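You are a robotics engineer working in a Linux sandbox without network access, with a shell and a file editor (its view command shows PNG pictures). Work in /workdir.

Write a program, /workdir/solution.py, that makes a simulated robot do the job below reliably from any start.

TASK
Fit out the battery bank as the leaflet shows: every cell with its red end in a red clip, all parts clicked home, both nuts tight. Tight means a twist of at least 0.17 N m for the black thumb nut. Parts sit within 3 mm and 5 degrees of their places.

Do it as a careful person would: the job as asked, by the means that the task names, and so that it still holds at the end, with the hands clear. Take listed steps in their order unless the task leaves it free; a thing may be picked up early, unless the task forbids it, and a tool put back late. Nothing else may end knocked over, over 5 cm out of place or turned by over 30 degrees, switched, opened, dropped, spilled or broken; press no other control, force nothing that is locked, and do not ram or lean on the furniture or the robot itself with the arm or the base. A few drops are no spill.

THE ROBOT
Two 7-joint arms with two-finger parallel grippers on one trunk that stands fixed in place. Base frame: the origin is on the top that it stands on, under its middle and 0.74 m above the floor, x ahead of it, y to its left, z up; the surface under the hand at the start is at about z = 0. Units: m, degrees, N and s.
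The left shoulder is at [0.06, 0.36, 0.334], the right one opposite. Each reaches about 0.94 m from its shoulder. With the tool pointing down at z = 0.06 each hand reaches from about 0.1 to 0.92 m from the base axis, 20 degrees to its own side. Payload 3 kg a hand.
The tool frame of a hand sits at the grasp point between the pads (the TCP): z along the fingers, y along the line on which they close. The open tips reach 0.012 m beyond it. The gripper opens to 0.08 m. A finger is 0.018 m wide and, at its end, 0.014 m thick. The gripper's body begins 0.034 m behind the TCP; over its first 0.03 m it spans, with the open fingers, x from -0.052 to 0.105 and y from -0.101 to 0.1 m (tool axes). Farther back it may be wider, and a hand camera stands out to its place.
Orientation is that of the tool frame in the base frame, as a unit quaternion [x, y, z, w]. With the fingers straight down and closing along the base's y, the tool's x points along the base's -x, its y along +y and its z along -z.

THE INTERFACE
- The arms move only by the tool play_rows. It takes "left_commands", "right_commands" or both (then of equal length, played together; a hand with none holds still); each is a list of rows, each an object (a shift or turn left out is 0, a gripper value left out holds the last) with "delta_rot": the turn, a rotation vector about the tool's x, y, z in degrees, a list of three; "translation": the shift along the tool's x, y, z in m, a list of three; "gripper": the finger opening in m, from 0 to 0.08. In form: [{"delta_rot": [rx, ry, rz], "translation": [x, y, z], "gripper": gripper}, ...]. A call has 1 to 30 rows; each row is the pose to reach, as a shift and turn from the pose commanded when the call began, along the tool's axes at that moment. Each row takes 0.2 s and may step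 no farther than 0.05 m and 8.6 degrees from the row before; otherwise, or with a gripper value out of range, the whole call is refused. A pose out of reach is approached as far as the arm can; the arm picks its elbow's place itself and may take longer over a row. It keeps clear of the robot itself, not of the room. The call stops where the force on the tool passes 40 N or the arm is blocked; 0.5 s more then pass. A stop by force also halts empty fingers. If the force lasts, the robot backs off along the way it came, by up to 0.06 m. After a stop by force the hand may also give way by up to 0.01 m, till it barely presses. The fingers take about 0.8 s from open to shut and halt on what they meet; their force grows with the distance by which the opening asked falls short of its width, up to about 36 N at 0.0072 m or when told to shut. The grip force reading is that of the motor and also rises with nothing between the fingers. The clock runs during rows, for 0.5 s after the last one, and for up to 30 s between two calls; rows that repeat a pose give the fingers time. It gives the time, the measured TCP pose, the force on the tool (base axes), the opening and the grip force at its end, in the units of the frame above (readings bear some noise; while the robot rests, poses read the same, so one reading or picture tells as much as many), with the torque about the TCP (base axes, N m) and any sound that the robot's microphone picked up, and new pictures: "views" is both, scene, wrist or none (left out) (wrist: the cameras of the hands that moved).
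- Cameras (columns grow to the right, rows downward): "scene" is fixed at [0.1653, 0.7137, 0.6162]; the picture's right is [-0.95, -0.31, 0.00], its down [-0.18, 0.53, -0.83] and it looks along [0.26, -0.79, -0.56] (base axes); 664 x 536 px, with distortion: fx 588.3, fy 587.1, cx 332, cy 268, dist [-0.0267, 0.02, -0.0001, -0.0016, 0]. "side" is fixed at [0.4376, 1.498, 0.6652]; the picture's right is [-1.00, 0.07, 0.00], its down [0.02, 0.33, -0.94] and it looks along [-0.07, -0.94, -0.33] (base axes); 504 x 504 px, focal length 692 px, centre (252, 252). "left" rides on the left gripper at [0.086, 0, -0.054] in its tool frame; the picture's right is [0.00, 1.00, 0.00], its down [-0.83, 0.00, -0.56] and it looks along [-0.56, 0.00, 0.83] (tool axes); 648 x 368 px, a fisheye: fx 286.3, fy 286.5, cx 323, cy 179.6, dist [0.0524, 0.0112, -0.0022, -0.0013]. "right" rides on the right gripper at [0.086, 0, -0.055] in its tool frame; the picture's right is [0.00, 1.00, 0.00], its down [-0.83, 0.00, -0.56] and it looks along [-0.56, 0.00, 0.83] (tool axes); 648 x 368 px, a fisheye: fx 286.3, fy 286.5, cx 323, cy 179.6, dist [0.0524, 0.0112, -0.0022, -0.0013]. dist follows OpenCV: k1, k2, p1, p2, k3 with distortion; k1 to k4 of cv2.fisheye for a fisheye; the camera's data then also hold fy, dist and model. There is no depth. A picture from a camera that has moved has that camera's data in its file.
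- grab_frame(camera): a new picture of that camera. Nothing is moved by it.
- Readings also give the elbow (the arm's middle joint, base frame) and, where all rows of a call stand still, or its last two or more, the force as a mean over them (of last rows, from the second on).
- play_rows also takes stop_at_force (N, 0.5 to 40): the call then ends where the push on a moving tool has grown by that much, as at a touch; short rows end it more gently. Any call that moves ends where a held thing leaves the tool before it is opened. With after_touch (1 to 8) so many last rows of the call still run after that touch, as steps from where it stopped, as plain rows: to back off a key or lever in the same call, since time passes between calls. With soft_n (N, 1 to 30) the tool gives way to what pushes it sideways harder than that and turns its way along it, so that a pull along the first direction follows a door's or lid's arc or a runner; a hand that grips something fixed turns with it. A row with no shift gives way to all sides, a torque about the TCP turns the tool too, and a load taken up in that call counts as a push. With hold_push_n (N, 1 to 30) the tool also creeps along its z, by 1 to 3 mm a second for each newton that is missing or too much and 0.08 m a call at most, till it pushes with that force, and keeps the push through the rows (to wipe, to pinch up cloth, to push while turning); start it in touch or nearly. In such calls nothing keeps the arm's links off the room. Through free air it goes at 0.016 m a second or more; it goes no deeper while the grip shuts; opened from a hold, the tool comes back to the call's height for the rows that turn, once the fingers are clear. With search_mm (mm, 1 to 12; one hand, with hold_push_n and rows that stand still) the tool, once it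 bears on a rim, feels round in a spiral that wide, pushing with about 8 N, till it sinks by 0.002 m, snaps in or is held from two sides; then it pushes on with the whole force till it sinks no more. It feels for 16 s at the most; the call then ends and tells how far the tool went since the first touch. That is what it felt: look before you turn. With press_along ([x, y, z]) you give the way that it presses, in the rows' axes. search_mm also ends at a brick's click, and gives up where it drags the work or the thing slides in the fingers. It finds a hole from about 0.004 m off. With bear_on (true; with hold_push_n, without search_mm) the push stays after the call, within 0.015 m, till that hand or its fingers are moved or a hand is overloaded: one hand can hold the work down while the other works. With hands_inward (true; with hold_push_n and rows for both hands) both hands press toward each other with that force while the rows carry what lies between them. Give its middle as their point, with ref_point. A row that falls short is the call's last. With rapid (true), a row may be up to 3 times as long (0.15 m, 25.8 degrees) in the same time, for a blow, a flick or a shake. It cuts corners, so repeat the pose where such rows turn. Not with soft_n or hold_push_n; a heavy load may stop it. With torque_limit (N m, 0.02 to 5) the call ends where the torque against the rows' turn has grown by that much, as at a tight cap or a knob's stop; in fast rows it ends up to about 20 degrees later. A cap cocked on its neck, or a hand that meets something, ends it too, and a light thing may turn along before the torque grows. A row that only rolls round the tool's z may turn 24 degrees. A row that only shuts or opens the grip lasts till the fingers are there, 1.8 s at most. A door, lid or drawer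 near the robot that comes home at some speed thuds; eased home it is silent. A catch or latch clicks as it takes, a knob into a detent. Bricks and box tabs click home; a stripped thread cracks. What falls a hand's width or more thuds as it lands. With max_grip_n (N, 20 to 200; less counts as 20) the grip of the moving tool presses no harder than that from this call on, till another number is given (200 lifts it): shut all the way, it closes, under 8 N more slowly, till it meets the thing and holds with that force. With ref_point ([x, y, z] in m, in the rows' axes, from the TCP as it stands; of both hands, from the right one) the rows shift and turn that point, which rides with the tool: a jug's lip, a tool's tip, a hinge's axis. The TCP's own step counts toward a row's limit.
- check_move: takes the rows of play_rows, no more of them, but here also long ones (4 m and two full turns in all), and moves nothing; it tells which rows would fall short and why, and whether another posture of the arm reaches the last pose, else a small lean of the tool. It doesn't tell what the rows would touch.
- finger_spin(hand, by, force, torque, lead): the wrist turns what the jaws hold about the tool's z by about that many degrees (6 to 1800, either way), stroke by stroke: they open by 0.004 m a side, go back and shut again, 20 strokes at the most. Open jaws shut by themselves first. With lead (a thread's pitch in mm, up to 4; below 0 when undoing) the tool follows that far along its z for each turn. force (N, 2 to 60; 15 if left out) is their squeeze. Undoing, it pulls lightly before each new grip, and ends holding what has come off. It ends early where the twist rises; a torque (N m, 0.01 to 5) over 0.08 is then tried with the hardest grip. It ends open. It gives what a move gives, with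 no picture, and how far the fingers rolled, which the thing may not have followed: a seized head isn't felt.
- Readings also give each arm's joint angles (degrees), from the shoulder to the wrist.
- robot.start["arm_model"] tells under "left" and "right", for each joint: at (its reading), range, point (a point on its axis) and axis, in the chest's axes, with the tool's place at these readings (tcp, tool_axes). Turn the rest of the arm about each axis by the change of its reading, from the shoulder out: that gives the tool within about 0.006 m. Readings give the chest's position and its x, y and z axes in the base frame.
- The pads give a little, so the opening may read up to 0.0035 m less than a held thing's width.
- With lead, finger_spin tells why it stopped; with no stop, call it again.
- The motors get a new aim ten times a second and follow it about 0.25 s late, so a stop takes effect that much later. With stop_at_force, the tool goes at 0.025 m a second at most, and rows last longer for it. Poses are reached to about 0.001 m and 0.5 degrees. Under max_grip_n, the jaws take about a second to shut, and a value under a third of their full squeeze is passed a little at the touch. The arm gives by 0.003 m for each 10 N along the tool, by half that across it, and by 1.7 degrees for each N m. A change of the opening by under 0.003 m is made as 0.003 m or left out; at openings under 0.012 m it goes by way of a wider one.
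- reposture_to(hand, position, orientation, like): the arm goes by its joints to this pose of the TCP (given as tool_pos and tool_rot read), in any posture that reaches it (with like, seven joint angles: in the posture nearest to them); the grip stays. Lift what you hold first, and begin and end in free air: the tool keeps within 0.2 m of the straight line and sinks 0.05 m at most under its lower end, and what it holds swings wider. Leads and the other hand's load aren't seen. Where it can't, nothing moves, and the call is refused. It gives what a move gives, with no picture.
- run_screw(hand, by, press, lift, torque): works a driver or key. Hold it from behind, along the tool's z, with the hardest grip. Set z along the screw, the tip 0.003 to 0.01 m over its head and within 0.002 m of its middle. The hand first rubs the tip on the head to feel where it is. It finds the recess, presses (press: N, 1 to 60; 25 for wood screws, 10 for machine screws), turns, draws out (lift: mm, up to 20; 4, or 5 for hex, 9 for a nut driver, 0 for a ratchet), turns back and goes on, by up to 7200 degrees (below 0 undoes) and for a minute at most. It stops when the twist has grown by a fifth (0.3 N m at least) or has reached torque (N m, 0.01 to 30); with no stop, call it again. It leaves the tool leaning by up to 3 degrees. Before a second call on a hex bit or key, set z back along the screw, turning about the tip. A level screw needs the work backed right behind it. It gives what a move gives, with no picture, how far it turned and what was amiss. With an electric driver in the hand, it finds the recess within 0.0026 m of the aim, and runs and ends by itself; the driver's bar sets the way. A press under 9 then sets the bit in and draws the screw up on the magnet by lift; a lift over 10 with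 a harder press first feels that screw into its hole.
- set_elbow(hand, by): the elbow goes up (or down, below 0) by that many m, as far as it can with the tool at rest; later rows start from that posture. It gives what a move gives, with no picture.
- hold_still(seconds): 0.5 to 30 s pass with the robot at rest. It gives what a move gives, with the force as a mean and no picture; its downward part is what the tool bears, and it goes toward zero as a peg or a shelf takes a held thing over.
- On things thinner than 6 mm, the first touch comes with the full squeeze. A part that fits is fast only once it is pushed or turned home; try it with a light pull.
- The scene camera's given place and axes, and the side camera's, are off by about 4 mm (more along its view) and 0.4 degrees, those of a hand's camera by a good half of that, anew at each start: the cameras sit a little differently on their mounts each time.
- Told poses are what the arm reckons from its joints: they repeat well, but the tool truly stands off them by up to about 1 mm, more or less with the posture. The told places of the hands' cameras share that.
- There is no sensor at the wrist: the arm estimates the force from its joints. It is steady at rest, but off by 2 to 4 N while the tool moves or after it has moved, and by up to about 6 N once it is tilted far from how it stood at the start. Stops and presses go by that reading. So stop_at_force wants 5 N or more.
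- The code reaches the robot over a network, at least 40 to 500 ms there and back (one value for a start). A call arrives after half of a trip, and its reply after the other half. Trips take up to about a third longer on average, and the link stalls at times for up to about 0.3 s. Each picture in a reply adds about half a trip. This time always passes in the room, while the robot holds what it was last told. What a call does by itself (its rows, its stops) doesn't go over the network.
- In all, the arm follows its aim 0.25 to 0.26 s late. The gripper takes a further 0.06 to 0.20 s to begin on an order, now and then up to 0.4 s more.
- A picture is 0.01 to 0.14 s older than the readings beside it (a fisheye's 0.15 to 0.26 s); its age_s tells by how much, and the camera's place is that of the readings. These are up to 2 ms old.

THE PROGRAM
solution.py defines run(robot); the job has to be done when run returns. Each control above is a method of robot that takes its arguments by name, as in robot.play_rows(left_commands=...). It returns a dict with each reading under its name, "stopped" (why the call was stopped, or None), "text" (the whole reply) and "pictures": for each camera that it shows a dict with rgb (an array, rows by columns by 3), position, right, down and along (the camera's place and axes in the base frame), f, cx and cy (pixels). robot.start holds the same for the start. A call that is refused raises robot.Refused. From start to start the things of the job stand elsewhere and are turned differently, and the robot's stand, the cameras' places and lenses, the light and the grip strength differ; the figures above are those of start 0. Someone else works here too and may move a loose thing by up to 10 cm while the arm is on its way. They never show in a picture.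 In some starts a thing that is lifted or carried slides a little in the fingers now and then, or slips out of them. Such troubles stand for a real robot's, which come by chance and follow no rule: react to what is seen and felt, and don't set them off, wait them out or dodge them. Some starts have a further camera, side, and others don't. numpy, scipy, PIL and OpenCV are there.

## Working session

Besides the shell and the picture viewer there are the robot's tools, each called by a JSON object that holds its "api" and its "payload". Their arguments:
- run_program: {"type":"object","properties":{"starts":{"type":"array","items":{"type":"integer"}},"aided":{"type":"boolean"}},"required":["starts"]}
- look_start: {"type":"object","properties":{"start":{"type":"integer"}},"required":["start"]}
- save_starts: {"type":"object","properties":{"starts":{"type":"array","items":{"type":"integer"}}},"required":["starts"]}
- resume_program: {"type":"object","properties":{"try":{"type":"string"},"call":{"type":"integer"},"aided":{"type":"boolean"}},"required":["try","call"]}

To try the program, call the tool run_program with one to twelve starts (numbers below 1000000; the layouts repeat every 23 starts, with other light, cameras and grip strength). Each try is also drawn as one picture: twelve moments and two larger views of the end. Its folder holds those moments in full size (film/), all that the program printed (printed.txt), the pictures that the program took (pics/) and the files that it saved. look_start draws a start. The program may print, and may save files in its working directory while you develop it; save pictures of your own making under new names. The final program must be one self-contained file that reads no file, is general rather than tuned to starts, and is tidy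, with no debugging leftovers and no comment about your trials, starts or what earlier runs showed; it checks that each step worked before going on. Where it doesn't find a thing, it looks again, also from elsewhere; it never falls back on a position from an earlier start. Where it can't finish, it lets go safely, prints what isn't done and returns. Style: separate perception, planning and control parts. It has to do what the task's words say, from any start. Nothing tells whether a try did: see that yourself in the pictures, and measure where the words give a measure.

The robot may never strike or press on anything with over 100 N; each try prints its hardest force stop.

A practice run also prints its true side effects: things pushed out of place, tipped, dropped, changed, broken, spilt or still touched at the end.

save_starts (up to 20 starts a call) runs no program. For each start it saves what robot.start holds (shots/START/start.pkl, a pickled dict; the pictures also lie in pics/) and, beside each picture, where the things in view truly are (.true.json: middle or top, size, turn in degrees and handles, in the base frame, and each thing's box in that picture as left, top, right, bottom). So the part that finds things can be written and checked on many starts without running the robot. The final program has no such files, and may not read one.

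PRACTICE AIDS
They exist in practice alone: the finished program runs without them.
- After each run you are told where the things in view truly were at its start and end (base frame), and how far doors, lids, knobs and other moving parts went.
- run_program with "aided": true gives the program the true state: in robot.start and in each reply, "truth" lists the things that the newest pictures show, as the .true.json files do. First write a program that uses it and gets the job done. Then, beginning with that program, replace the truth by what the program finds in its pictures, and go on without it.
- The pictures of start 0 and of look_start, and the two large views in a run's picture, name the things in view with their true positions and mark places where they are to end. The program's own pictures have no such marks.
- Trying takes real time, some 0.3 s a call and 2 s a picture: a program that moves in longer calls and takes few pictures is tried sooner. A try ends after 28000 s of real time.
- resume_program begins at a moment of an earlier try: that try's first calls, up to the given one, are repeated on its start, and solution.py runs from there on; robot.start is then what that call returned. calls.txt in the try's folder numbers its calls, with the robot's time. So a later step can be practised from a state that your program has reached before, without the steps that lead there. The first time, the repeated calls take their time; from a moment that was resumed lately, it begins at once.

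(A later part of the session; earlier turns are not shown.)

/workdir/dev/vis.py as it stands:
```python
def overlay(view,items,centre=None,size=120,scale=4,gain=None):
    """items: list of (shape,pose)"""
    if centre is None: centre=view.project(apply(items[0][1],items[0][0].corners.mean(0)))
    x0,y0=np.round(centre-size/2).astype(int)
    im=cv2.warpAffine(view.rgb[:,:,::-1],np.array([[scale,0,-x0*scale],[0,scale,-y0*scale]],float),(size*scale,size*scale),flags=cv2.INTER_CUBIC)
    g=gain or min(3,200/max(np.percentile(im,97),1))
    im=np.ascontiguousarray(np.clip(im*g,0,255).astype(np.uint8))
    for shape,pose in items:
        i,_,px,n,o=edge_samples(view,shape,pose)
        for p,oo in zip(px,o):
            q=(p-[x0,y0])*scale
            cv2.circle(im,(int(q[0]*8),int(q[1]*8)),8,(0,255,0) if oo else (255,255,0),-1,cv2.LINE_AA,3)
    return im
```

```bash
cd /workdir; cat src/42_clearance.py src/44_routes.py src/50_control.py src/52_crew.py
```

```text
FINGER_REACH = 0.012
FULL_OPENING = 0.08
# The hand in its tool frame (mm): x, y and z spans, and the room that each piece wants round it.
# The fingers' pieces are given for one finger, with y from its pad.
HAND_PIECES = (((-19, 19), (-101, 101), (-60, -34), 4), ((-24, 24), (-101, 101), (-96, -55), 4),
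               ((-54, -20), (-20, 20), (-88, -37), 4), ((72, 110), (-18, 18), (-82, -42), 4),
               ((20, 80), (-10, 10), (-100, -60), 4))
FINGER_PIECES = (((-9, 9), (0, 14), (-7, 12), 0), ((-9, 9), (2, 20), (-15, -7), 0.5),
                 ((-10.5, 10.5), (2, 26), (-34, -15), 0.5))
# The gaps that the robot keeps: between links, from a hand to its own arm or a column, and from a hand to the other arm.
LINK_GUARD, OWN_GUARD, OTHER_GUARD = 0.022, 0.020, 0.030
# The camera pole between the arms (base frame, mm).
POLE = [box_mm(np.eye(4), (-48, 48), (-48, 48), (0, 90)), box_mm(np.eye(4), (-112, 72), (-38, 38), (80, 115)),
        box_mm(shift(z=0.1) @ turn(EY, -12), (-28, 28), (-28, 28), (0, 560))]
# Where the arms have no business: round the pole's top, overhead and behind the robot.
OFF_LIMITS = [box_mm(np.eye(4), (-500, 60), (-190, 190), (640, 1500)), box_mm(np.eye(4), (-1500, 1500), (-1500, 1500), (950, 1500)),
              box_mm(np.eye(4), (-1500, -380), (-1500, 1500), (0, 1500))]


def hand_boxes(opening, grown=True):
    """The hand's boxes in its tool frame for one or many openings, as a rule grown by the room that they want."""
    spans = np.array([piece[:3] for piece in HAND_PIECES + FINGER_PIECES * 2], float) * MM
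    room = np.array([piece[3] for piece in HAND_PIECES + FINGER_PIECES * 2]) * MM * grown
    side = np.repeat([0, 1, -1], [len(HAND_PIECES), len(FINGER_PIECES), len(FINGER_PIECES)])
    boxes = np.zeros(np.shape(opening) + (len(spans), 5, 3))
    boxes[..., :3, :] = np.eye(3)
    boxes[..., 3, :] = spans.mean(2)
    boxes[..., 3, 1] = side * (boxes[..., 3, 1] + np.asarray(opening)[..., None] / 2)
    boxes[..., 4, :] = np.diff(spans)[..., 0] / 2 + room[:, None]
    return boxes


def placed(boxes, frames):
    """Boxes (m, 5, 3) or (n, m, 5, 3) carried by frames (n, 4, 4)."""
    boxes = np.broadcast_to(boxes, (len(frames),) + np.shape(boxes)[-3:])
    out = boxes @ frames[:, None, :3, :3].swapaxes(-1, -2)
    out[..., 3, :] += frames[:, None, :3, 3]
    out[..., 4, :] = boxes[..., 4, :]
    return out


def point_gaps(points, boxes):
    """The distance from each point (..., 3) to each box (m, 5, 3); below 0 inside it."""
    axes = boxes[:, :3].transpose(1, 2, 0)
    over = np.abs(points.reshape(-1, 3) @ axes - (axes * boxes[:, 3].T).sum(1)[:, None]) - boxes[:, 4].T[:, None]
    gaps = np.sqrt((np.maximum(over, 0) ** 2).sum(0)) + np.minimum(over.max(0), 0)
    return gaps.reshape(points.shape[:-1] + (len(boxes),))


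def distances(a, b):
    """The distances (..., n, m) from points (..., n, 3) to points (..., m, 3)."""
    squares = (a ** 2).sum(-1)[..., None] + (b ** 2).sum(-1)[..., None, :] - 2 * a @ b.swapaxes(-1, -2)
    return np.sqrt(np.maximum(squares, 0))


def box_gaps(a, b):
    """For pairs of boxes: the widest gap along any separating axis; below 0 where they overlap."""
    R = a[:, :3] @ b[:, :3].swapaxes(1, 2)
    size = np.abs(R)
    t = np.einsum("nij,nj->ni", a[:, :3], b[:, 3] - a[:, 3])
    ha, hb = a[:, 4], b[:, 4]
    faces_a = np.abs(t) - ha - np.einsum("nij,nj->ni", size, hb)
    faces_b = np.abs(np.einsum("nij,ni->nj", R, t)) - hb - np.einsum("nij,ni->nj", size, ha)
    p, q = [1, 2, 0], [2, 0, 1]
    edges = (np.abs(t[:, q, None] * R[:, p] - t[:, p, None] * R[:, q])
             - ha[:, p, None] * size[:, q] - ha[:, q, None] * size[:, p]
             - hb[:, None, p] * size[:, :, q] - hb[:, None, q] * size[:, :, p])
    length = np.sqrt(np.maximum(1 - R ** 2, 0))
    edges = np.where(length > 0.05, edges / np.maximum(length, 0.05), -1)
    return np.maximum(np.maximum(faces_a.max(1), faces_b.max(1)), edges.max((1, 2)))


def least_gaps(movers, fixed, enough=0.03):
    """For each set of boxes (n, k, 5, 3): its least gap to any fixed box, up to the gap that is enough."""
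    gaps = np.full(len(movers), enough)
    if len(fixed) and len(movers):
        reach, middle = np.linalg.norm(movers[..., 4, :], axis=-1), movers[..., 3, :].mean((0, 1))
        fixed = fixed[point_gaps(middle, fixed) < (np.linalg.norm(movers[..., 3, :] - middle, axis=-1) + reach).max() + enough]
        row, piece, other = np.nonzero(point_gaps(movers[..., 3, :], fixed) - reach[..., None] < enough)
        np.minimum.at(gaps, row, box_gaps(movers[row, piece], fixed[other]))
    return gaps


def floor_gaps(movers):
    """For each set of boxes: the height of its lowest corner."""
    return (movers[..., 3, 2] - (np.abs(movers[..., :3, 2]) * movers[..., 4, :]).sum(-1)).min(-1)


def ball_gaps(movers, centres, radii):
    """For each set of boxes (n, k, 5, 3): its least gap to balls (m, 3) or to its own balls (n, m, 3)."""
    axes = movers[..., :3, :]
    local = axes @ centres[..., None, :, :].swapaxes(-1, -2) - axes @ movers[..., 3, :, None]
    over = np.maximum(np.abs(local) - movers[..., 4, :, None], 0)
    return (np.sqrt((over ** 2).sum(-2)) - radii).min((1, 2))


def foot_boxes(model):
    under = frame(model.shoulder * [1, 1, 0])
    return [box_mm(under, (-155, 20), (-96, 96), (0, 22)), box_mm(under, (0, 60), (-62, 62), (0, 22))]


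class Space:
    """What one arm has to keep clear of: boxes, its own column and the balls of the other arm.

    Room beyond the guards that the robot keeps anyway counts several times over.
    """

    LINK_ROOM = 0.008
    hand_guard = OWN_GUARD
    MOVING = ArmModel.LINK >= 2
    COLUMN = (ArmModel.LINK <= 1) & (ArmModel.BALLS[:, 3] < -100)
    TRUNK, FOREARM = ArmModel.LINK <= 2, ArmModel.LINK >= 5
    BEHIND_WRIST = (ArmModel.LINK <= 4) | ((ArmModel.LINK == 5) & (ArmModel.BALLS[:, 3] < -60))

    def __init__(self, model, boxes, balls=np.zeros((0, 4))):
        self.model = model
        self.balls = np.r_[np.c_[model.forward(READY)[1][0], model.RADIUS][self.COLUMN], balls]
        self.other_balls = balls
        self.boxes = np.array(list(boxes) + POLE + OFF_LIMITS + foot_boxes(model))
        tops = self.boxes[:, 3, 2] + (np.abs(self.boxes[:, :3, 2]) * self.boxes[:, 4]).sum(1)
        self.tall = self.boxes[tops > 0.045]

    def beside(self, model, joints, load):
        """This space with another arm standing in it; load is that arm's boxes in its tool frame."""
        tools, balls = model.forward(joints)
        space = Space(self.model, list(placed(load, tools)[0]) + foot_boxes(model), np.c_[balls[0], model.RADIUS])
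        space.balls[-len(model.RADIUS):, 3] += OTHER_GUARD - OWN_GUARD
        space.boxes, space.tall = np.r_[self.boxes, space.boxes], np.r_[self.tall, space.tall]
        return space

    def tight(self):
        """This space without the margin on the robot's own guard, for moves that may as well fall short."""
        space = copy.copy(self)
        space.hand_guard = OWN_GUARD - 0.005
        return space

    def hand_room(self, tools, load, enough=0.03):
        """The clearance of a hand's boxes (in its tool frame) at each of the tool frames."""
        movers = placed(load, tools)
        room = np.minimum(least_gaps(movers, self.boxes, enough), floor_gaps(movers))
        return np.minimum(room, 2 * (ball_gaps(movers, self.balls[:, :3], self.balls[:, 3]) - self.hand_guard))

    def link_room(self, joints, load):
        """The clearance of the arm's links, and of the hand from the arm itself, for each posture."""
        tools, balls = self.model.forward(joints)
        radius = self.model.RADIUS
        centres, size = balls[:, self.MOVING], radius[self.MOVING]
        room = (np.minimum(point_gaps(centres, self.tall).min(2), centres[..., 2] - 0.045) - size).min(1) - self.LINK_ROOM
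        apart = distances(balls[:, self.TRUNK], balls[:, self.FOREARM])
        gaps = (apart - radius[self.TRUNK, None] - radius[self.FOREARM]).min((1, 2))
        if len(self.other_balls):
            apart = distances(centres, self.other_balls[:, :3])
            gaps = np.minimum(gaps, (apart - size[:, None] - self.other_balls[:, 3]).min((1, 2)))
        own = ball_gaps(placed(load, tools), balls[:, self.BEHIND_WRIST], radius[self.BEHIND_WRIST])
        return np.min([room, 4 * (gaps - LINK_GUARD), 2 * (own - self.hand_guard)], 0)

    def rooms(self, joints, load):
        """The clearance of the links and that of the hand, for each posture."""
        return np.c_[self.link_room(joints, load), self.hand_room(self.model.forward(joints)[0], load)]

    def room(self, joints, load):
        return self.rooms(joints, load).min(1)


def unknown_room(model, joints, load):
    """The boxes to keep out of before the board is found: wherever a wall or a thing may stand, less the room that the arm is in."""
    tools, balls = model.forward(joints)
    hand = placed(load, tools)[0]
    middles = np.r_[hand[:, 3], balls[0]] / MM
    halves = np.r_[(np.abs(hand[:, :3]) * hand[:, 4, :, None]).sum(1), np.tile(model.RADIUS[:, None], 3)] / MM + 10
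    low, high, under = (middles - halves).min(0), (middles + halves).max(0), (middles - halves)[:len(hand), 2].min()
    everywhere = (-1500, 1500)
    return [box_mm(np.eye(4), *zone) for zone in (
        (everywhere, (-1500, min(-530, low[1])), (0, 1500)), ((max(690, high[0]), 1500), everywhere, (0, 1500)),
        ((500, 1500), everywhere, (0, min(310, under))), (everywhere, everywhere, (0, min(100, under))))]


def surroundings(board, leaflet):
    """The boxes of the walls, of the things nearby and of the leaflet, or of all the room that it may stand in."""
    half = LEAFLET_WIDTH / 2 + 5
    boxes = [box_mm(board, *zone) for zone in KEEP_OUT]
    if leaflet is None:
        stand = board @ shift(0.225, -0.05) @ turn(EY, LEAFLET_LEAN)
        return boxes + [box_mm(stand, (-3, 160), (-half - 110, half + 110), (0, LEAFLET_HEIGHT + 4))]
    return boxes + [box_mm(leaflet, (0, 160), (-half, half), (0, 6)),
                    box_mm(leaflet @ turn(EY, LEAFLET_LEAN), (-3, 14), (-half, half), (0, LEAFLET_HEIGHT + 4))]


# How far the hand may move for one degree of each joint (m), and the seconds that a degree costs.
LEVERS = np.radians([0.7, 0.7, 0.5, 0.5, 0.25, 0.25, 0.13])
PACE = np.array([1.0, 1.0, 1.0, 1.0, 0.7, 0.7, 0.6]) / 25


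def effort(a, b):
    """A measure of how long the arm takes from one posture to another."""
    steps = np.abs(np.subtract(b, a)) * PACE
    return steps.max(-1) + 0.15 * steps.sum(-1)


class Router:
    """Finds a way through free air as postures to be passed on straight lines in joint space."""

    def __init__(self, space, load, start, goal, room, random):
        self.space, self.load, self.ends, self.room = space, load, np.array([start, goal]), room
        self.end_rooms = space.rooms(self.ends, load) - 0.002
        self.random = random

    def free(self, joints):
        """Whether all these postures have room; near its ends a way may have as little as they have."""
        away = np.abs(joints[:, None] - self.ends) @ LEVERS
        wanted = np.minimum((self.end_rooms + away[..., None] * [0.025, 0.08]).min(1), self.room)
        return (self.space.rooms(joints, self.load) >= wanted).all()

    def clear(self, a, b):
        line = np.linspace(a, b, int(np.abs(b - a) @ LEVERS / 0.025) + 3)[1:]
        return self.free(line[len(line) // 2 % 7::7]) and self.free(line)

    def route(self, straight=True):
        start, goal = self.ends
        way = [start, goal] if straight and self.clear(start, goal) else self.over_one() or self.grown()
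        return way and self.hops(way)

    def over_one(self):
        """A way over one posture, drawn from the middle of the straight way toward the ready posture."""
        start, goal = self.ends
        middles = start + (goal - start) * self.random.random((60, 1))
        pull = self.random.random((60, 1)) * np.array([0.3, 1, 1, 1, 0.7, 0.7, 0])
        middles += (READY - middles) * pull + self.random.normal(size=(60, 7)) * 12
        middles = middles[self.space.model.spare(middles) > 6]
        middles = middles[self.space.room(middles, self.load) > 1.5 * self.room]
        for middle in sorted(middles, key=lambda q: effort(start, q) + effort(q, goal))[:25]:
            if self.clear(start, middle) and self.clear(middle, goal):
                return [start, middle, goal]
        return None

    def grown(self):
        """A way found by two random trees that grow toward each other."""
        trees = [[[self.ends[0]]], [[self.ends[1]]]]
        low, high = self.space.model.limits.T

        def grow(tree, target, limit):
            branch = min(tree, key=lambda way: effort(way[-1], target))
            tip = branch[-1] + (target - branch[-1]) * min(1, limit / (effort(branch[-1], target) + 1e-9))
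            if not self.clear(branch[-1], tip):
                return None
            tree.append(branch + [tip])
            return tree[-1]

        for attempt in range(400):
            side = attempt % 2
            centre = READY if attempt % 3 == 0 else trees[side][self.random.integers(len(trees[side]))][-1]
            target = np.clip(centre + self.random.normal(size=7) * 35, low + 6, high - 6)
            mine = grow(trees[side], target, np.exp(self.random.uniform(-1.6, 1)))
            other = mine and grow(trees[1 - side], mine[-1], np.inf)
            if other:
                return self.shortened((mine + other[-2::-1])[::1 - 2 * side])
        return None

    def shortened(self, way):
        kept, at = [way[0]], 0
        while at < len(way) - 1:
            at = next(k for k in range(len(way) - 1, at, -1) if k == at + 1 or self.clear(way[at], way[k]))
            kept.append(way[at])
        return kept

    def hops(self, way):
        """The way's postures after the first, with more put in where the tool would swing wide or dip."""
        hops = []
        for a, b in zip(way, way[1:]):
            points = self.space.model.forward(np.linspace(a, b, 13))[0][:, :3, 3]
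            swing = np.linalg.norm(points - np.linspace(points[0], points[-1], 13), axis=1).max()
            if swing > 0.15 or points[:, 2].min() < points[[0, -1], 2].min() - 0.03:
                hops += self.hops([a, (a + b) / 2, b])
            else:
                hops.append(b)
        return hops


# ======================================================================================
# Control: one arm
# ======================================================================================

class Trouble(Exception):
    """A step did not go as it should, and may be tried again."""


class Missing(Trouble):
    """A part is not where it was thought to be."""


class Impasse(Exception):
    """A step cannot be done."""


# How the arm gives (N/m).
STIFFNESS = 2800


def as_list(values):
    return [float(v) for v in values]


class Arm:
    """One arm with its hand and camera."""

    def __init__(self, robot, hand):
        self.robot, self.hand = robot, hand
        self.model = ArmModel(robot.start, hand)
        self.part = self.hold = None
        self.sounds = ""
        self.read(robot.start)
        self.mount = inv(self.pose) @ View(robot.start["pictures"][hand]).pose

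    def read(self, reply, aim=None):
        """Takes in a reply. The arm stands off the pose that it aims at only while it presses on something."""
        hand = self.hand
        self.pose = frame(reply[hand + "_tool_pos"], Rotation.from_quat(reply[hand + "_tool_rot"]).as_matrix())
        self.joints, self.width = np.array(reply[hand + "_joint angles"]), reply[hand + "_width"]
        self.force, self.stopped = np.array(reply[hand + "_ft_force"]), reply.get("stopped") or ""
        self.sounds += str(reply.get("heard") or "")
        self.aim = aim if aim is not None and not self.stopped and np.linalg.norm(self.force) > 5 else self.pose

    @property
    def part_pose(self):
        return self.pose @ inv(self.hold.grasp)

    @property
    def load(self):
        """The boxes of the hand and of what it holds, in the tool frame."""
        return loaded(self.part, self.hold.grasp, self.width) if self.part else hand_boxes(self.width)

    def grips(self, width):
        """Whether the shut fingers are as far apart as a thing of this width keeps them."""
        return -0.004 < self.width - width < 0.002

    def hop(self, joints):
        """Goes to a posture by the joints; tells whether the robot took the order."""
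        aim = self.model.tool(joints)
        try:
            self.read(self.robot.reposture_to(hand=self.hand, position=as_list(aim[:3, 3]), like=as_list(joints),
                                              orientation=as_list(Rotation.from_matrix(aim[:3, :3]).as_quat())))
        except self.robot.Refused:
            return False
        return True

    def play(self, steps, opening=None, **options):
        """Plays rows given as twists from the present aim."""
        rows = [{"translation": as_list(step[:3]), "delta_rot": as_list(np.degrees(step[3:]))} for step in steps]
        if opening is not None:
            rows[0]["gripper"] = float(opening)
        aim = None if "hold_push_n" in options else self.aim @ twist(steps[-1])
        try:
            self.read(self.robot.play_rows(**{self.hand + "_commands": rows}, **options), aim)
        except self.robot.Refused as refusal:
            raise Trouble(f"the {self.hand} arm refused a move") from refusal

    def line(self, *legs, pace=4, **options):
        """Moves the tool along straight legs, each a pose and a speed (m/s), turning by the pace (degrees a row) at most.

        Tells why it stopped short, if it did.
        """
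        poses = [self.aim]
        for tool, speed in legs:
            start, step = poses[-1], untwist(inv(poses[-1]) @ tool)
            count = int(max(np.linalg.norm(step[:3]) / (0.2 * speed), np.linalg.norm(step[3:]) / np.radians(pace), 0.05) + 0.95)
            poses += [start @ twist(step * (k + 1) / count) for k in range(count)]
        for first in range(1, len(poses), 30):
            rows = poses[first:first + 30]
            self.play([untwist(inv(self.aim) @ pose) for pose in rows], **options)
            distance, angle = gap(self.pose, rows[-1])
            if not self.stopped and (distance > 0.003 + np.linalg.norm(self.force) / STIFFNESS or angle > 4):
                self.stopped, self.aim = "it fell short", self.pose
            if self.stopped:
                break
        return self.stopped

    def grip(self, opening):
        self.play([np.zeros(6)], opening)

    def feel_for_hole(self, reach, push):
        """Bears straight down and feels round in a spiral till what the hand holds sinks in."""
        self.play([np.zeros(6)] * 3, hold_push_n=push, search_mm=reach / MM, press_along=as_list(-self.pose[2, :3]))

    def spin(self, degrees, torque, pitch):
        """Turns what lies between the fingers down a thread, and lets go; returns how far the fingers rolled."""
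        reply = self.robot.finger_spin(hand=self.hand, by=float(degrees), force=15, torque=torque, lead=pitch / MM)
        self.read(reply)
        return reply.get("fingers rolled", 0)

    def look(self):
        view = View(self.robot.grab_frame(camera=self.hand)["pictures"][self.hand], self.hand, self.pose)
        view.pose = view.tool @ self.mount
        return view


# ======================================================================================
# Control: both arms over the bench
# ======================================================================================

class Crew:
    """Moves the two arms, one at a time, clear of each other and of what stands on the bench."""

    def __init__(self, robot):
        self.arms = {hand: Arm(robot, hand) for hand in HANDS}
        self.models = {hand: arm.model for hand, arm in self.arms.items()}
        self.feet = POLE + [b for model in self.models.values() for b in foot_boxes(model)]
        self.bench = None
        self.random = np.random.default_rng(1)

    def other(self, arm):
        return self.arms[OTHER[arm.hand]]

    def space(self, arm, other_joints=None):
        """The room for free moves; they pass over the height of any loose part, seen or not."""
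        other, bench = self.other(arm), self.bench
        boxes = (bench.obstacles() + [box_mm(bench.board, *WORK_AREA, (0, TALLEST_PART))] if bench
                 else unknown_room(arm.model, arm.joints, arm.load))
        return Space(arm.model, boxes).beside(other.model, other.joints if other_joints is None else other_joints, other.load)

    def travel(self, arm, goal):
        """Takes an arm through free air to a posture, with as much room as there is."""
        space = self.space(arm)
        for attempt, room in enumerate((0.018, 0.018, 0.011, 0.011, 0.006, 0.006, 0.003)):
            router = Router(space if attempt < 5 else space.tight(), arm.load, arm.joints, goal, room, self.random)
            hops = router.route(straight=attempt != 1)
            if hops and self.hop_along(arm, router, hops):
                return
        raise Trouble(f"the {arm.hand} arm has no way to where it is needed")

    @staticmethod
    def hop_along(arm, router, hops):
        """Tells whether the arm got through all hops. One that the robot refuses is halved, or if short, made by rows."""
        for _ in range(len(hops) + 12):
            if not hops or not router.clear(arm.joints, hops[0]):
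                break
            if not arm.hop(hops[0]):
                if effort(arm.joints, hops[0]) > 0.4:
                    hops.insert(0, (arm.joints + hops[0]) / 2)
                    continue
                arm.line((arm.model.tool(hops[0]), 0.08))
                if "force" not in arm.stopped and (arm.stopped or np.abs(arm.joints - hops[0]).max() > 15):
                    return False
            if arm.stopped:
                raise Trouble(f"the {arm.hand} arm was stopped on its way")
            hops.pop(0)
        return not hops

    def park(self, arm):
        if np.abs(arm.joints - READY)[:6].max() > 4:
            self.travel(arm, np.r_[READY[:6], np.clip(arm.joints[6], -45, 45)])

    def make_room_for(self, arm):
        """Parks the other arm, if need be after this one has got out of its way."""
        try:
            self.park(self.other(arm))
        except Trouble:
            self.park(arm)
            self.park(self.other(arm))

    def look_at(self, target, distance, rise, earlier=(), hands=HANDS):
        """Takes a picture of a spot from a new side, with whichever hand gets there best."""
        for _ in range(3):
            options = []
            for arm in (self.arms[hand] for hand in hands):
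                cost, posture = viewpoint(self.space(arm, READY), arm.mount, arm.load, arm.joints, target, distance, rise,
                                          [view.pose for view in earlier], self.random)
                if posture is not None:
                    options.append((cost + 0.45 * effort(np.r_[self.other(arm).joints[:6], 0], READY), posture, arm))
            if options:
                _, posture, arm = min(options, key=lambda option: option[0])
                with contextlib.suppress(Trouble):
                    self.make_room_for(arm)
                    self.travel(arm, posture)
                    return self.look(arm)
        return None

    def look(self, arm):
        """A picture from where the hand is, with what is known to stand in its way."""
        view = arm.look()
        view.hands = [b for a in self.arms.values()
                      for b in placed(hand_boxes(a.hold.width + 0.005 if a.part else a.width, False), a.pose[None])[0]]
        view.balls = np.concatenate([np.c_[a.model.forward(a.joints)[1][0], ArmModel.RADIUS][ArmModel.LINK < (7 if a is arm else 8)]
                                     for a in self.arms.values()])
        if self.bench:
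            self.bench.furnish(view)
        return view
```

```bash
cd /workdir; cat dev/lg.sh; cat dev/rv.py; dev/lg.sh 027_start27 5 120 | cut -c1-200
```

```text
#!/bin/bash
# lg.sh RUN STEP [lines] [skip] : compact log of a step
awk "/=== step $2 /{f=1} /=== step $(($2+1)) /{f=0} f" /workdir/runs/$1/log.txt | grep -v " repo .*\] *$" | sed -e "s/'stop_at_force'/saf/; s/the force on the tool changed by as much as was asked[^']*/F/; s/array(//; s/'//g; s/  */ /g; s/\[ /[/g" | cut -c1-170 | tail -n +${4:-1} | head -${3:-50}
from ld import *
from ld import _M
import json,os
exec(open('/workdir/dev/vis.py').read())
class Run:
    def __init__(s,name):
        s.dir=glob.glob(f'/workdir/runs/{name}')[0]; s.meta,s.rec=pickle.load(open(s.dir+'/rec.pkl','rb'))
        files=sorted(f for f in os.listdir(s.dir+'/pics') if f.endswith('.png') and not f.startswith('000_'))
        s.files=dict(zip(sorted(s.meta),sorted(files,key=lambda f:int(f.split('_')[0]))))
    def view(s,n):
        m=s.meta[n]; f=s.dir+'/pics/'+s.files[n]; p=json.load(open(f[:-4]+'.json')); p['rgb']=cv2.imread(f)[:,:,::-1]
        V=View(p,m['hand']); assert np.abs(V.pose-m['pose'])[:3,3].max()<9e-3,(n,f)
        V.pose=m['pose']; V.hands=list(np.float64(m['hands'])); V.balls=np.float64(m['balls']); V.boxes=np.float64(m['boxes']); V.tones=m['tones']; V.tool=m['tool']; V.truth=m['truth']; V.call=n
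        return V
    def state(s,call):
        return [r[3] for r in s.rec if r[0]=='state' and r[2]<=call][-1]
    def bench(s,call):
        st=s.state(call); b=Bench(st['board'],POLE+foot_boxes(_M['left'])+foot_boxes(_M['right'])); b.leaflet=st['leaflet']
        b.loose=[Thing(KINDS[n],T,c,0,i) for n,T,c,i in st['loose']]; b.seated=[Thing(KINDS[n],T) for n,T in st['seated']]; return b
=== step 5 cell call 265 t 583
inspect cell [-187.7 296. 10.5] -> cell [-187.5 296.1 10.5] cr 1.16 lead 1145 flat 1 err [0.5 -0.8 0.6] tilt 68/9 1.1s view 268
plan cell 0 None 0.0s
plan cell 2 None 6.1s
plan cell 2 None 0.0s
plan cell 2 None 0.0s
plan cell 2 None 0.0s
plan cell 2 None 0.0s
plan cell 4 None 0.0s
drag None 7.6s
TROUBLE no way was found to bring the cell to its place 
inspect cell [-187.5 296.1 10.5] -> cell [-187.8 296. 10.5] cr 1.12 lead 1085 flat 1 err [0.2 -0.8 0.6] tilt 67/9 1.1s view 270
plan cell 0 None 0.0s
plan cell 2 None 6.6s
plan cell 2 None 0.0s
plan cell 2 None 0.0s
plan cell 4 None 0.0s
drag None 8.2s
TROUBLE no way was found to bring the cell to its place 
inspect cell [-187.8 296. 10.5] -> cell [-187.7 296. 10.5] cr 1.10 lead 1042 flat 1 err [0.3 -0.9 0.6] tilt 38/9 0.8s view 272
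plan cell 0 None 0.0s
plan cell 2 None 5.9s
plan cell 2 None 0.0s
plan cell 2 None 0.0s
plan cell 2 None 0.0s
plan cell 2 None 0.0s
plan cell 2 None 0.0s
plan cell 4 None 0.0s
drag None 7.4s
TROUBLE no way was found to bring the cell to its place 
inspect cell [-187.7 296. 10.5] -> cell [-188.1 296.5 10.5] cr 1.16 lead 1144 flat 1 err [-0.1 -0.3 0.6] tilt 68/9 1.1s view 274
plan cell 0 None 0.0s
plan cell 2 None 5.9s
plan cell 2 None 0.0s
plan cell 2 None 0.0s
plan cell 4 None 0.0s
drag None 7.6s
TROUBLE no way was found to bring the cell to its place 
inspect cell [-188.1 296.5 10.5] -> cell [-187.6 296. 10.5] cr 1.12 lead 1067 flat 1 err [0.4 -0.9 0.6] tilt 98/9 1.1s view 276
plan cell 0 None 0.0s
plan cell 2 None 6.2s
plan cell 2 None 0.0s
plan cell 2 None 0.0s
plan cell 2 None 0.0s
plan cell 2 None 0.0s
plan cell 2 None 0.0s
plan cell 4 None 0.0s
drag None 7.7s
TROUBLE no way was found to bring the cell to its place 
inspect cell [-187.6 296. 10.5] -> cell [-188.2 296.5 10.5] cr 1.10 lead 1075 flat 1 err [-0.2 -0.4 0.6] tilt 97/9 1.3s view 278
plan cell 0 None 0.0s
plan cell 2 None 9.4s
plan cell 2 None 0.0s
plan cell 2 None 0.0s
plan cell 2 None 0.0s
plan cell 2 None 0.0s
plan cell 2 None 0.0s
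plan cell 2 None 0.0s
drag None 11.4s
TROUBLE no way was found to bring the cell to its place 
inspect cell [-188.2 296.5 10.5] -> cell [-187.7 296.4 10.5] cr 1.15 lead 1019 flat 1 err [0.3 -0.5 0.6] tilt 157/9 1.3s view 280
plan cell 0 None 0.0s
plan cell 2 None 6.5s
plan cell 2 None 0.0s
plan cell 2 None 0.0s
plan cell 2 None 0.0s
plan cell 2 None 0.0s
plan cell 2 None 0.0s
plan cell 4 None 0.0s
drag None 8.2s
TROUBLE no way was found to bring the cell to its place 
inspect cell [-187.7 296.4 10.5] -> cell [-188.2 296.2 10.5] cr 1.10 lead 1095 flat 1 err [-0.2 -0.7 0.6] tilt 97/9 1.3s view 282
plan cell 0 None 0.0s
plan cell 2 None 6.8s
plan cell 2 None 0.0s
plan cell 2 None 0.0s
plan cell 2 None 0.0s
drag None 8.6s
TROUBLE no way was found to bring the cell to its place 
inspect cell [-188.2 296.2 10.5] -> cell [-187.9 294.9 10.5] cr 1.15 lead 1135 flat 1 err [0.1 -1.9 0.6] tilt 82/9 0.9s view 284
plan cell 0 None 0.0s
plan cell 2 None 5.7s
plan cell 2 None 0.0s
plan cell 2 None 0.0s
plan cell 4 None 0.0s
plan cell 2 None 0.0s
plan cell 2 None 0.0s
plan cell 2 None 0.0s
drag None 7.3s
TROUBLE no way was found to bring the cell to its place 
inspect cell [-187.9 294.9 10.5] -> cell [-187.8 296. 10.5] cr 1.18 lead 1347 flat 1 err [0.1 -0.8 0.6] tilt 23/9 0.9s view 286
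plan cell 0 None 0.0s
plan cell 2 None 5.7s
plan cell 2 None 0.0s
plan cell 2 None 0.0s
plan cell 4 None 0.0s
plan cell 2 None 0.0s
drag None 7.1s
TROUBLE no way was found to bring the cell to its place 
inspect cell [-187.8 296. 10.5] -> cell [-188. 296.1 10.5] cr 1.13 lead 1134 flat 1 err [0. -0.8 0.6] tilt 22/9 0.9s view 288
plan cell 0 None 0.0s
plan cell 2 None 5.7s
plan cell 2 None 0.0s
plan cell 2 None 0.0s
drag None 7.0s
TROUBLE no way was found to bring the cell to its place 
inspect cell [-188. 296.1 10.5] -> cell [-187.7 296.8 10.5] cr 1.12 lead 1051 flat 1 err [0.3 -0.1 0.6] tilt 82/9 1.0s view 290
plan cell 0 None 0.0s
plan cell 2 None 6.2s
plan cell 2 None 0.0s
plan cell 2 None 0.0s
plan cell 2 None 0.0s
plan cell 2 None 0.0s
plan cell 2 None 0.0s
plan cell 4 None 0.0s
drag None 7.9s
```

```bash
cd /workdir; cat src/22_parts.py; for s in 2 3 4; do dev/lg.sh 027_start27 $s 45 | cut -c1-200; done | grep -v "^plan cell . None"
```

```text
# ======================================================================================
# The things of the job (mm). A part's frame is upright when the part is in its place; the
# board's frame lies on the bench under the middle of the six cells, with the fuses toward -x.
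# ======================================================================================

class Kind:
    """A kind of part: its shape, its colour and the turns that leave it the same.

    Each pinch is a closing axis with the middle and size of the box whose two faces the pads may touch;
    a makeshift pinch is for when the others will not do.
    The sketch is a few plain solids about the part's middle that stand for it in a first search.
    """

    def __init__(self, name, solids, colour, pinches=None, twins=(np.eye(4),), sketch=None, makeshift=()):
        self.name, self.colour, self.twins, self.makeshift = name, colour, np.array(twins), makeshift
        self.shape = Shape(solids)
        bodies = [s for s in solids if s.tag == "body"]
        self.pinches = pinches or [(axis, s.middle / MM, s.size / MM) for s in bodies for axis in (0, 1)]
        self.middle = (np.min([s.low for s in bodies], 0) + np.max([s.high for s in bodies], 0)) / 2
        self.sketch = sketch or [block((0, 0, 0), bodies[0].size / MM)]
        self.size = np.ptp(np.concatenate([s.corners for s in self.sketch]), axis=0)
        self.radius = np.linalg.norm(self.shape.corners - self.middle, axis=1).max()
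        self.pinned = any(s.tag == "pin" for s in solids)
        self.colours = {colour} | {s.colour for s in solids if s.tag == "body" and s.colour}


def turns_about(axis, count):
    return [turn(axis, 360 * k / count) for k in range(count)]


def pins(*rows):
    return [block((x, y, -5), (a, b, 10), "pin", colour="metal") for x, y, a, b in rows]


def prints(height, *rows, colour="other"):
    return [block((x, y, height), (a, b, 0.1), "print", colour=colour) for x, y, a, b in rows]


def socket(size, *holes):
    return Shape([block((0, 0, -6), (*size, 12), "socket"), *prints(0, *holes)], spacing=1)


def fuse(colour):
    return Kind(colour + " fuse", [block((0, 0, 11), (29, 9, 22), rounding=0.5),
                                   *pins((-8.5, 0, 8.3, 1.5), (8.5, 0, 8.3, 1.5))],
                colour, twins=turns_about(EZ, 2), makeshift=[(2, (0, 0, 6), (14, 1.5, 32))])


def relay(colour):
    return Kind(colour + " relay", [block((0, 0, 13), (28, 28, 26), rounding=0.5),
                                    *pins((4, -8, 6.4, 1.4), (4, 8, 6.4, 1.4), (-8, 0, 1.4, 6.4)),
                                    *prints(26, (-8.5, 0, 5.3, 23))],
                colour)


CELL = Kind("cell", [rod((0, 7.75, 0), 21.2, 54, 1, rounding=0.9), rod((0, -27, 0), 21.2, 15.5, 1, rounding=0.9, colour="red")],
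            "teal", [(0, (0, 0, 0), (21.2, 66, 2)), (1, (0, 0, 0), (13, 69.5, 13))], turns_about(EY, 24),
            [rod((0, 7.75, 0), 21.2, 54, 1, sides=8), rod((0, -27, 0), 21.2, 15.5, 1, sides=8, colour="red")])
COVER = Kind("cover", [block((0, 0, 12.5), (14, 60, 19), rounding=3), block((0, 0, 1.5), (104, 212, 3), "clear")],
             "orange", [(0, (0, 0, 12.5), (14, 18, 19))], turns_about(EZ, 2), makeshift=[(1, (0, 0, 12.5), (14, 60, 19))])
NUT = Kind("nut", [rod((0, 0, 10.2), 23.6, 10.4), rod((0, 0, 2.5), 11, 5, tag="hub"),
                   rod((0, 0, 15.4), 9.9, 0.1, tag="print", colour="other")],
           "black", [(0, (0, 0, 10.2), (23.6, 2, 10.4)), (2, (0, 0, 7.7), (11, 11, 15.4))], turns_about(EZ, 12),
           [rod((0, 0, 0), 23.6, 10.4, sides=8)])
METER = Kind("volt meter", [block((0, 0, 9), (26, 48, 18), rounding=0.8), *pins((4, -11, 4, 12), (-4, 11, 4, 4)),
                            *prints(18, (2.9, 0, 14.2, 40.4), colour="white")], "white")
CHARGER = Kind("charging module", [block((0, 0, 10), (26, 40, 20), rounding=0.8), *pins((4, 9, 4, 12), (-4, -9, 4, 4)),
                                   *prints(20, (3.9, -9.3, 7.8, 14.8), (3.9, 9.3, 7.8, 14.8))], "green")
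LINK = Kind("isolator link", [block((0, 0, 6), (30, 16, 12), rounding=1), block((0, 0, 21), (26, 12, 18), rounding=3),
                              *pins((-8, 0, 4, 4), (8, 0, 4, 4))],
            "red", twins=turns_about(EZ, 2), sketch=[block((0, 0, 0), (28, 14, 29.5))],
            makeshift=[(2, (0, 0, 10), (14, 4, 40))])

SOCKET_TOP = 26.5
FUSE_SOCKET = socket((37.5, 18), (-8.5, 0, 11.5, 5.2), (8.5, 0, 11.5, 5.2))
RELAY_SOCKET = socket((34, 34), (4, -8, 10, 5), (4, 8, 10, 5), (-8, 0, 5, 10))
# Plug-in parts in the leaflet's order, each with its socket's middle and shape.
SOCKETS = {relay("black"): ((32, -137.8), RELAY_SOCKET), relay("purple"): ((32, -186.6), RELAY_SOCKET),
           METER: ((-26, -162), socket((30, 54), (4, -11, 7.5, 16), (-4, 11, 7.7, 7.7))),
           CHARGER: ((-86, -162), socket((30, 46), (4, 9, 7.5, 15.5), (-4, -9, 7.5, 7.5))),
           fuse("yellow"): ((-86, 80), FUSE_SOCKET), fuse("green"): ((-86, 50), FUSE_SOCKET),
           fuse("orange"): ((-86, 20), FUSE_SOCKET), fuse("blue"): ((-86, -10), FUSE_SOCKET),
           LINK: ((-86, -64), socket((37.5, 24), (-8, 0, 7.5, 7.5), (8, 0, 7.5, 7.5)))}
CELL_PLACES = [(x, y) for y in (-40, 40) for x in (-36, 0, 36)]
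STUDS = [(0, -94), (0, 94)]
# All steps in the leaflet's order: kind and place.
STEPS = ([(CELL, (x, y, 29)) for x, y in CELL_PLACES] + [(COVER, (0, 0, 48))]
         + [(NUT, (x, y, 51)) for x, y in STUDS] + [(kind, (x, y, SOCKET_TOP)) for kind, ((x, y), _) in SOCKETS.items()])

BOARD_TOP = 15.0
BOARD = Shape([block((-30, -53.5, BOARD_TOP / 2), (188, 330, BOARD_TOP), "plate")]
              + [block((x, y, SOCKET_TOP - 6), shape.solids[0].size / MM, "socket") for (x, y), shape in SOCKETS.values()]
              + [block((0, y + side * 24.5, 25), (101, 6, 19), "clip") for y in (-40, 40) for side in (-1, 1)]
              + [block((0, y + side * 37.5, 28), (82, 4, 24), "clip") for y in (-40, 40) for side in (-1, 1)]
              + [rod((x, y, 32), 13, 32, tag="post", sides=12) for x, y in STUDS]
              + [rod((x, y, 57), 6, 18, tag="post", sides=12) for x, y in STUDS], spacing=4)
# The white marks between the clips: x, y, and whether the mark is a plus.
MARKS = [(x, y, plus) for x in (-36, 0, 36) for y, plus in ((51, False), (29, True), (-29, False), (-51, True))]

# The fittings beside the board, and the zones round it that the arms stay out of.
FITTINGS = Shape([block((14.5, 192.5, 3.5), (241, 95, 7), "rack"), block((17.5, -318.5, 8.5), (255, 133, 17), "stand")]
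                 + [block((14.5, 193 + side * 24, 13), (225, 6, 12), "pegs") for side in (-1, 1)], spacing=4)
WORK_AREA = ((-370, 390), (-582, 345))
TALLEST_PART = 36
KEEP_OUT = [((402, 900), (-900, 1500), (0, 1500)), ((-700, 900), (-900, -590), (0, 1500)),
            ((-108, 188), (297, 1500), (0, 95)), ((230, 410), (355, 1500), (0, 310)), ((-900, -375), (-600, 1500), (-20, 1))]
# The leaflet's frame lies at the middle of its foot, with x toward its back.
LEAFLET_WIDTH, LEAFLET_HEIGHT, LEAFLET_LEAN = 425, 308, 20
=== step 2 cell call 98 t 205
inspect cell [-234.8 254.5 15.4] -> cell [-235. 256.8 10.5] cr 1.16 lead 1158 flat 1 err [0. -0. -0.4] tilt 98/0 0.9s view 101
plan cell 6 [(r, 21, 37, 7), (l, 21, None, False)] 0.8s
drag (left, np.float64(16.0), np.float64(0.08), [9., 38., 49., 149., -70., 12., -36.]), array([51.2, 9. , 0. ])) 2.0s
 #102 216 play l {grip: 80.0} p [-162.3 199. 94.3] f [-0.4 0.3 1. ] w 80.0 
last look cell view 105 [-0.4 -0.4 0. ] q 0.83 err [-0.4 -0.4 -0.4] tilt 97/0
 #106 224 play l {saf: 7, n: 7, d: [-1.7, 0.3, 44.8])} p [-214.5 206.5 43.7] f [-0.1 0.5 0.9] w 80.0 
 #107 226 play l {saf: 6, n: 7, d: [3.1, -0.3, 11.3])} p [-214.4 206.1 38. ] f [-0.5 1.1 1.4] w 80.0 {stopped: F}
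 #108 230 play l {saf: 25, n: 20, d: [49.1, 12.7, -11.5])} p [-163.8 215.7 35.7] f [-1.6 0.7 1.3] w 80.0 
 #109 232 play l {n: 6, d: [-0.9, 0.7, -52.1])} p [-152.2 223.9 86.2] f [-0.2 1.1 0.5] w 80.0 
inspect cell [-184.3 265.8 10.5] -> None 1.7s view 116
inspect cell [-232.7 262.5 11.7] -> cell [-231.9 262.1 10.5] cr 1.31 lead 1333 flat 1 err [0.1 -0.8 0.6] tilt 23/27 1.0s view 118
drag (right, np.float64(13.0), np.float64(0.08), [35., 27., 36., 150., -25., 7., 104.]), array([39.8, 33.4, 0. ])) 2.2s
last look cell view 128 [0.4 -0.2 -0.1] q 0.91 err [0.6 -1. 0.5] tilt 22/27
 #129 276 play r {saf: 7, n: 7, d: [0.5, 0.3, 45.1])} p [-227. 314.9 43.2] f [0.2 -0.5 -1.8] w 80.0 
 #130 278 play r {saf: 6, n: 7, d: [-2.3, -0.6, 10.7])} p [-226.8 315.3 37.7] f [0. -0.1 0.6] w 80.0 {stopped: F}
 #131 283 play r {saf: 25, n: 20, d: [-32.4, 40.7, -2.1])} p [-187.2 348.6 37.5] f [-4.4 -2. 6.6] w 80.0 
 #132 285 play r {n: 6, d: [0.5, -0.2, -51.9])} p [-177.1 342.9 86.1] f [-1. 0.7 -2.7] w 80.0 
inspect cell [-192.2 295.4 10.5] -> cell [-197.9 292.8 10.5] cr 0.89 lead 1102 flat 1 err [-0.9 -0.1 0.6] tilt 97/27 0.9s view 135
drag (left, np.float64(6.0), np.float64(0.0), [2., 26., 55., 160., -67., 24., 105.]), array([12.9, 15.3, 0. ])) 6.9s
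 #139 307 play l {grip: 0.0} p [24.2 607.7 490.8] f [-0.7 0.8 0.4] w 0.0 
last look cell view 144 [0.8 -0. 0.1] q 0.88 err [-0.2 -0.1 0.6] tilt 97/27
 #145 321 play l {saf: 7, n: 6, d: [-0.2, -0.4, 44.5])} p [-202.1 307.3 39.2] f [-0.9 3.2 0.3] w 0.0 
 #146 323 play l {saf: 6, n: 7, d: [-1.3, -0.3, 11.2])} p [-201. 306.8 34.3] f [0.1 1.2 0.4] w 0.0 {stopped: F}
 #147 326 play l {saf: 25, n: 12, d: [-8.5, 18. , 2.6])} p [-189.1 322.5 32.4] f [-0.8 0.9 -0.6] w 0.0 
 #148 328 play l {n: 6, d: [-0.8, -0.5, -52. ])} p [-185.9 317.3 83.3] f [0. 0.7 -0.9] w 0.0 
inspect cell [-185.3 307.9 10.5] -> cell [-187.7 296. 10.5] cr 1.24 lead 1209 flat 1 err [0.3 -0.9 0.6] tilt 37/9 0.9s view 150
drag None 7.0s
TROUBLE no way was found to bring the cell to its place 
=== step 3 cell call 229 t 513
inspect cell [35.4 192.9 17.6] -> cell [34.6 193.3 17.6] cr 1.09 lead 1190 flat 1 err [-0.4 0.5 -1.3] tilt 127/4 0.9s view 232
plan cell 156 [(l, 21, 37, 8), (l, 21, 31, 0)] 0.4s
 #233 522 play l {grip: 37.2} p [10.7 153.9 91.1] f [-0.1 0.5 -0.5] w 36.8 
last look cell view 236 [0.1 0.8 0.2] q 0.84 err [-0.3 1.2 -1.2] tilt 128/4
 #237 530 play l {saf: 8, n: 6, d: [-0.7, 0.3, 50.1])} p [33. 194.3 24.5] f [0.1 0. 0.5] w 36.8 
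 #238 532 play l {grip: 0.0} p [33. 194.2 24.4] f [-0.1 -0.1 0.7] w 20.2 
 #239 534 play l {n: 7, d: [-0., 0., -50.])} p [26.9 194.6 74.1] f [-1. 1.3 -0.2] w 20.2 
plan cell 1 [(l, 21, None, False), (l, 21, 31, 0)] 0.0s
held cell view 242 [1. 0.1 -1.9 -0. 1.3 -0.1] q 0.57 err [-0.6 -0.3 0.9] tilt 135/12 0.6s
 #243 541 play l {saf: 8, n: 3, d: [-0.4, -0.5, 26.7])} p [-36.1 41. 49.3] f [-0.2 2.1 -0.6] w 20.2 
 #244 545 play l {saf: 24, n: 16, d: [0.7, -0.2, 27.8])} p [-36.1 39.6 32.1] f [0.4 -2. 0.1] w 19.8 {stopped: F, heard: snap}
 #245 546 play l {grip: 31.2} p [-36.3 40.9 31.9] f [0. 0.2 1.4] w 30.7 
 #246 548 play l {n: 6, d: [-0.9, 0.2, -40. ])} p [-36.1 40.4 72.5] f [-0.1 0.5 -0.8] w 30.7 
confirm cell view 247 True [0. -0.1 0.8 -0.9 0. 0.1] q 0.72 err [0.1 0.2 0.1] tilt 0/11
=== step 4 cell call 247 t 548
inspect cell [-42.6 192.4 17.6] -> cell [-42.9 193.4 17.6] cr 0.96 lead 1114 flat 1 err [0.1 0.6 -1.3] tilt 127/4 1.0s view 250
plan cell 164 [(l, 21, 37, 7), (l, 21, 24, 0)] 0.1s
 #251 556 play l {grip: 37.2} p [-61.2 198.7 113.6] f [0.2 -1.1 -0.2] w 36.8 
last look cell view 253 [0. 0.4 0.2] q 0.79 err [0.1 1. -1.2] tilt 128/4
 #254 561 play l {saf: 8, n: 6, d: [-0.8, -0.5, 49.5])} p [-43.4 194.3 25.9] f [0.6 0.3 1.5] w 36.8 
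 #255 563 play l {grip: 0.0} p [-43.3 194.4 25.9] f [0.8 0.6 1.6] w 19.8 
 #256 565 play l {n: 7, d: [-0.1, 0.2, -50. ])} p [-49.8 194.7 75. ] f [0.3 0.6 0.2] w 19.8 
plan cell 1 [(l, 21, None, False), (l, 21, 24, 0)] 0.0s
held cell view 260 [0.5 0. -1.4 -0. 0.7 0. ] q 0.67 err [-0.2 -0. 1.1] tilt 120/3 0.7s
 #261 576 play l {saf: 8, n: 3, d: [-0.7, 0.1, 26. ])} p [0.3 38.8 51.4] f [0.8 1.1 0.6] w 19.8 
 #262 580 play l {saf: 24, n: 16, d: [0.5, 0.2, 28.2])} p [-0.2 38.1 36.5] f [-0.9 0.6 0. ] w 19.8 {stopped: F, heard: snap}
 #263 581 play l {grip: 23.7} p [-0.2 38.1 36.4] f [1.5 0.8 -0.4] w 23.7 
 #264 583 play l {n: 6, d: [-0.7, -0.2, -40. ])} p [-0.8 37.9 76.9] f [-1.7 0.5 0.1] w 24.0 
confirm cell view 265 True [-0.1 0.3 1. 0.6 -0.2 0. ] q 0.91 err [0.1 0.2 0.1] tilt 0/6
```

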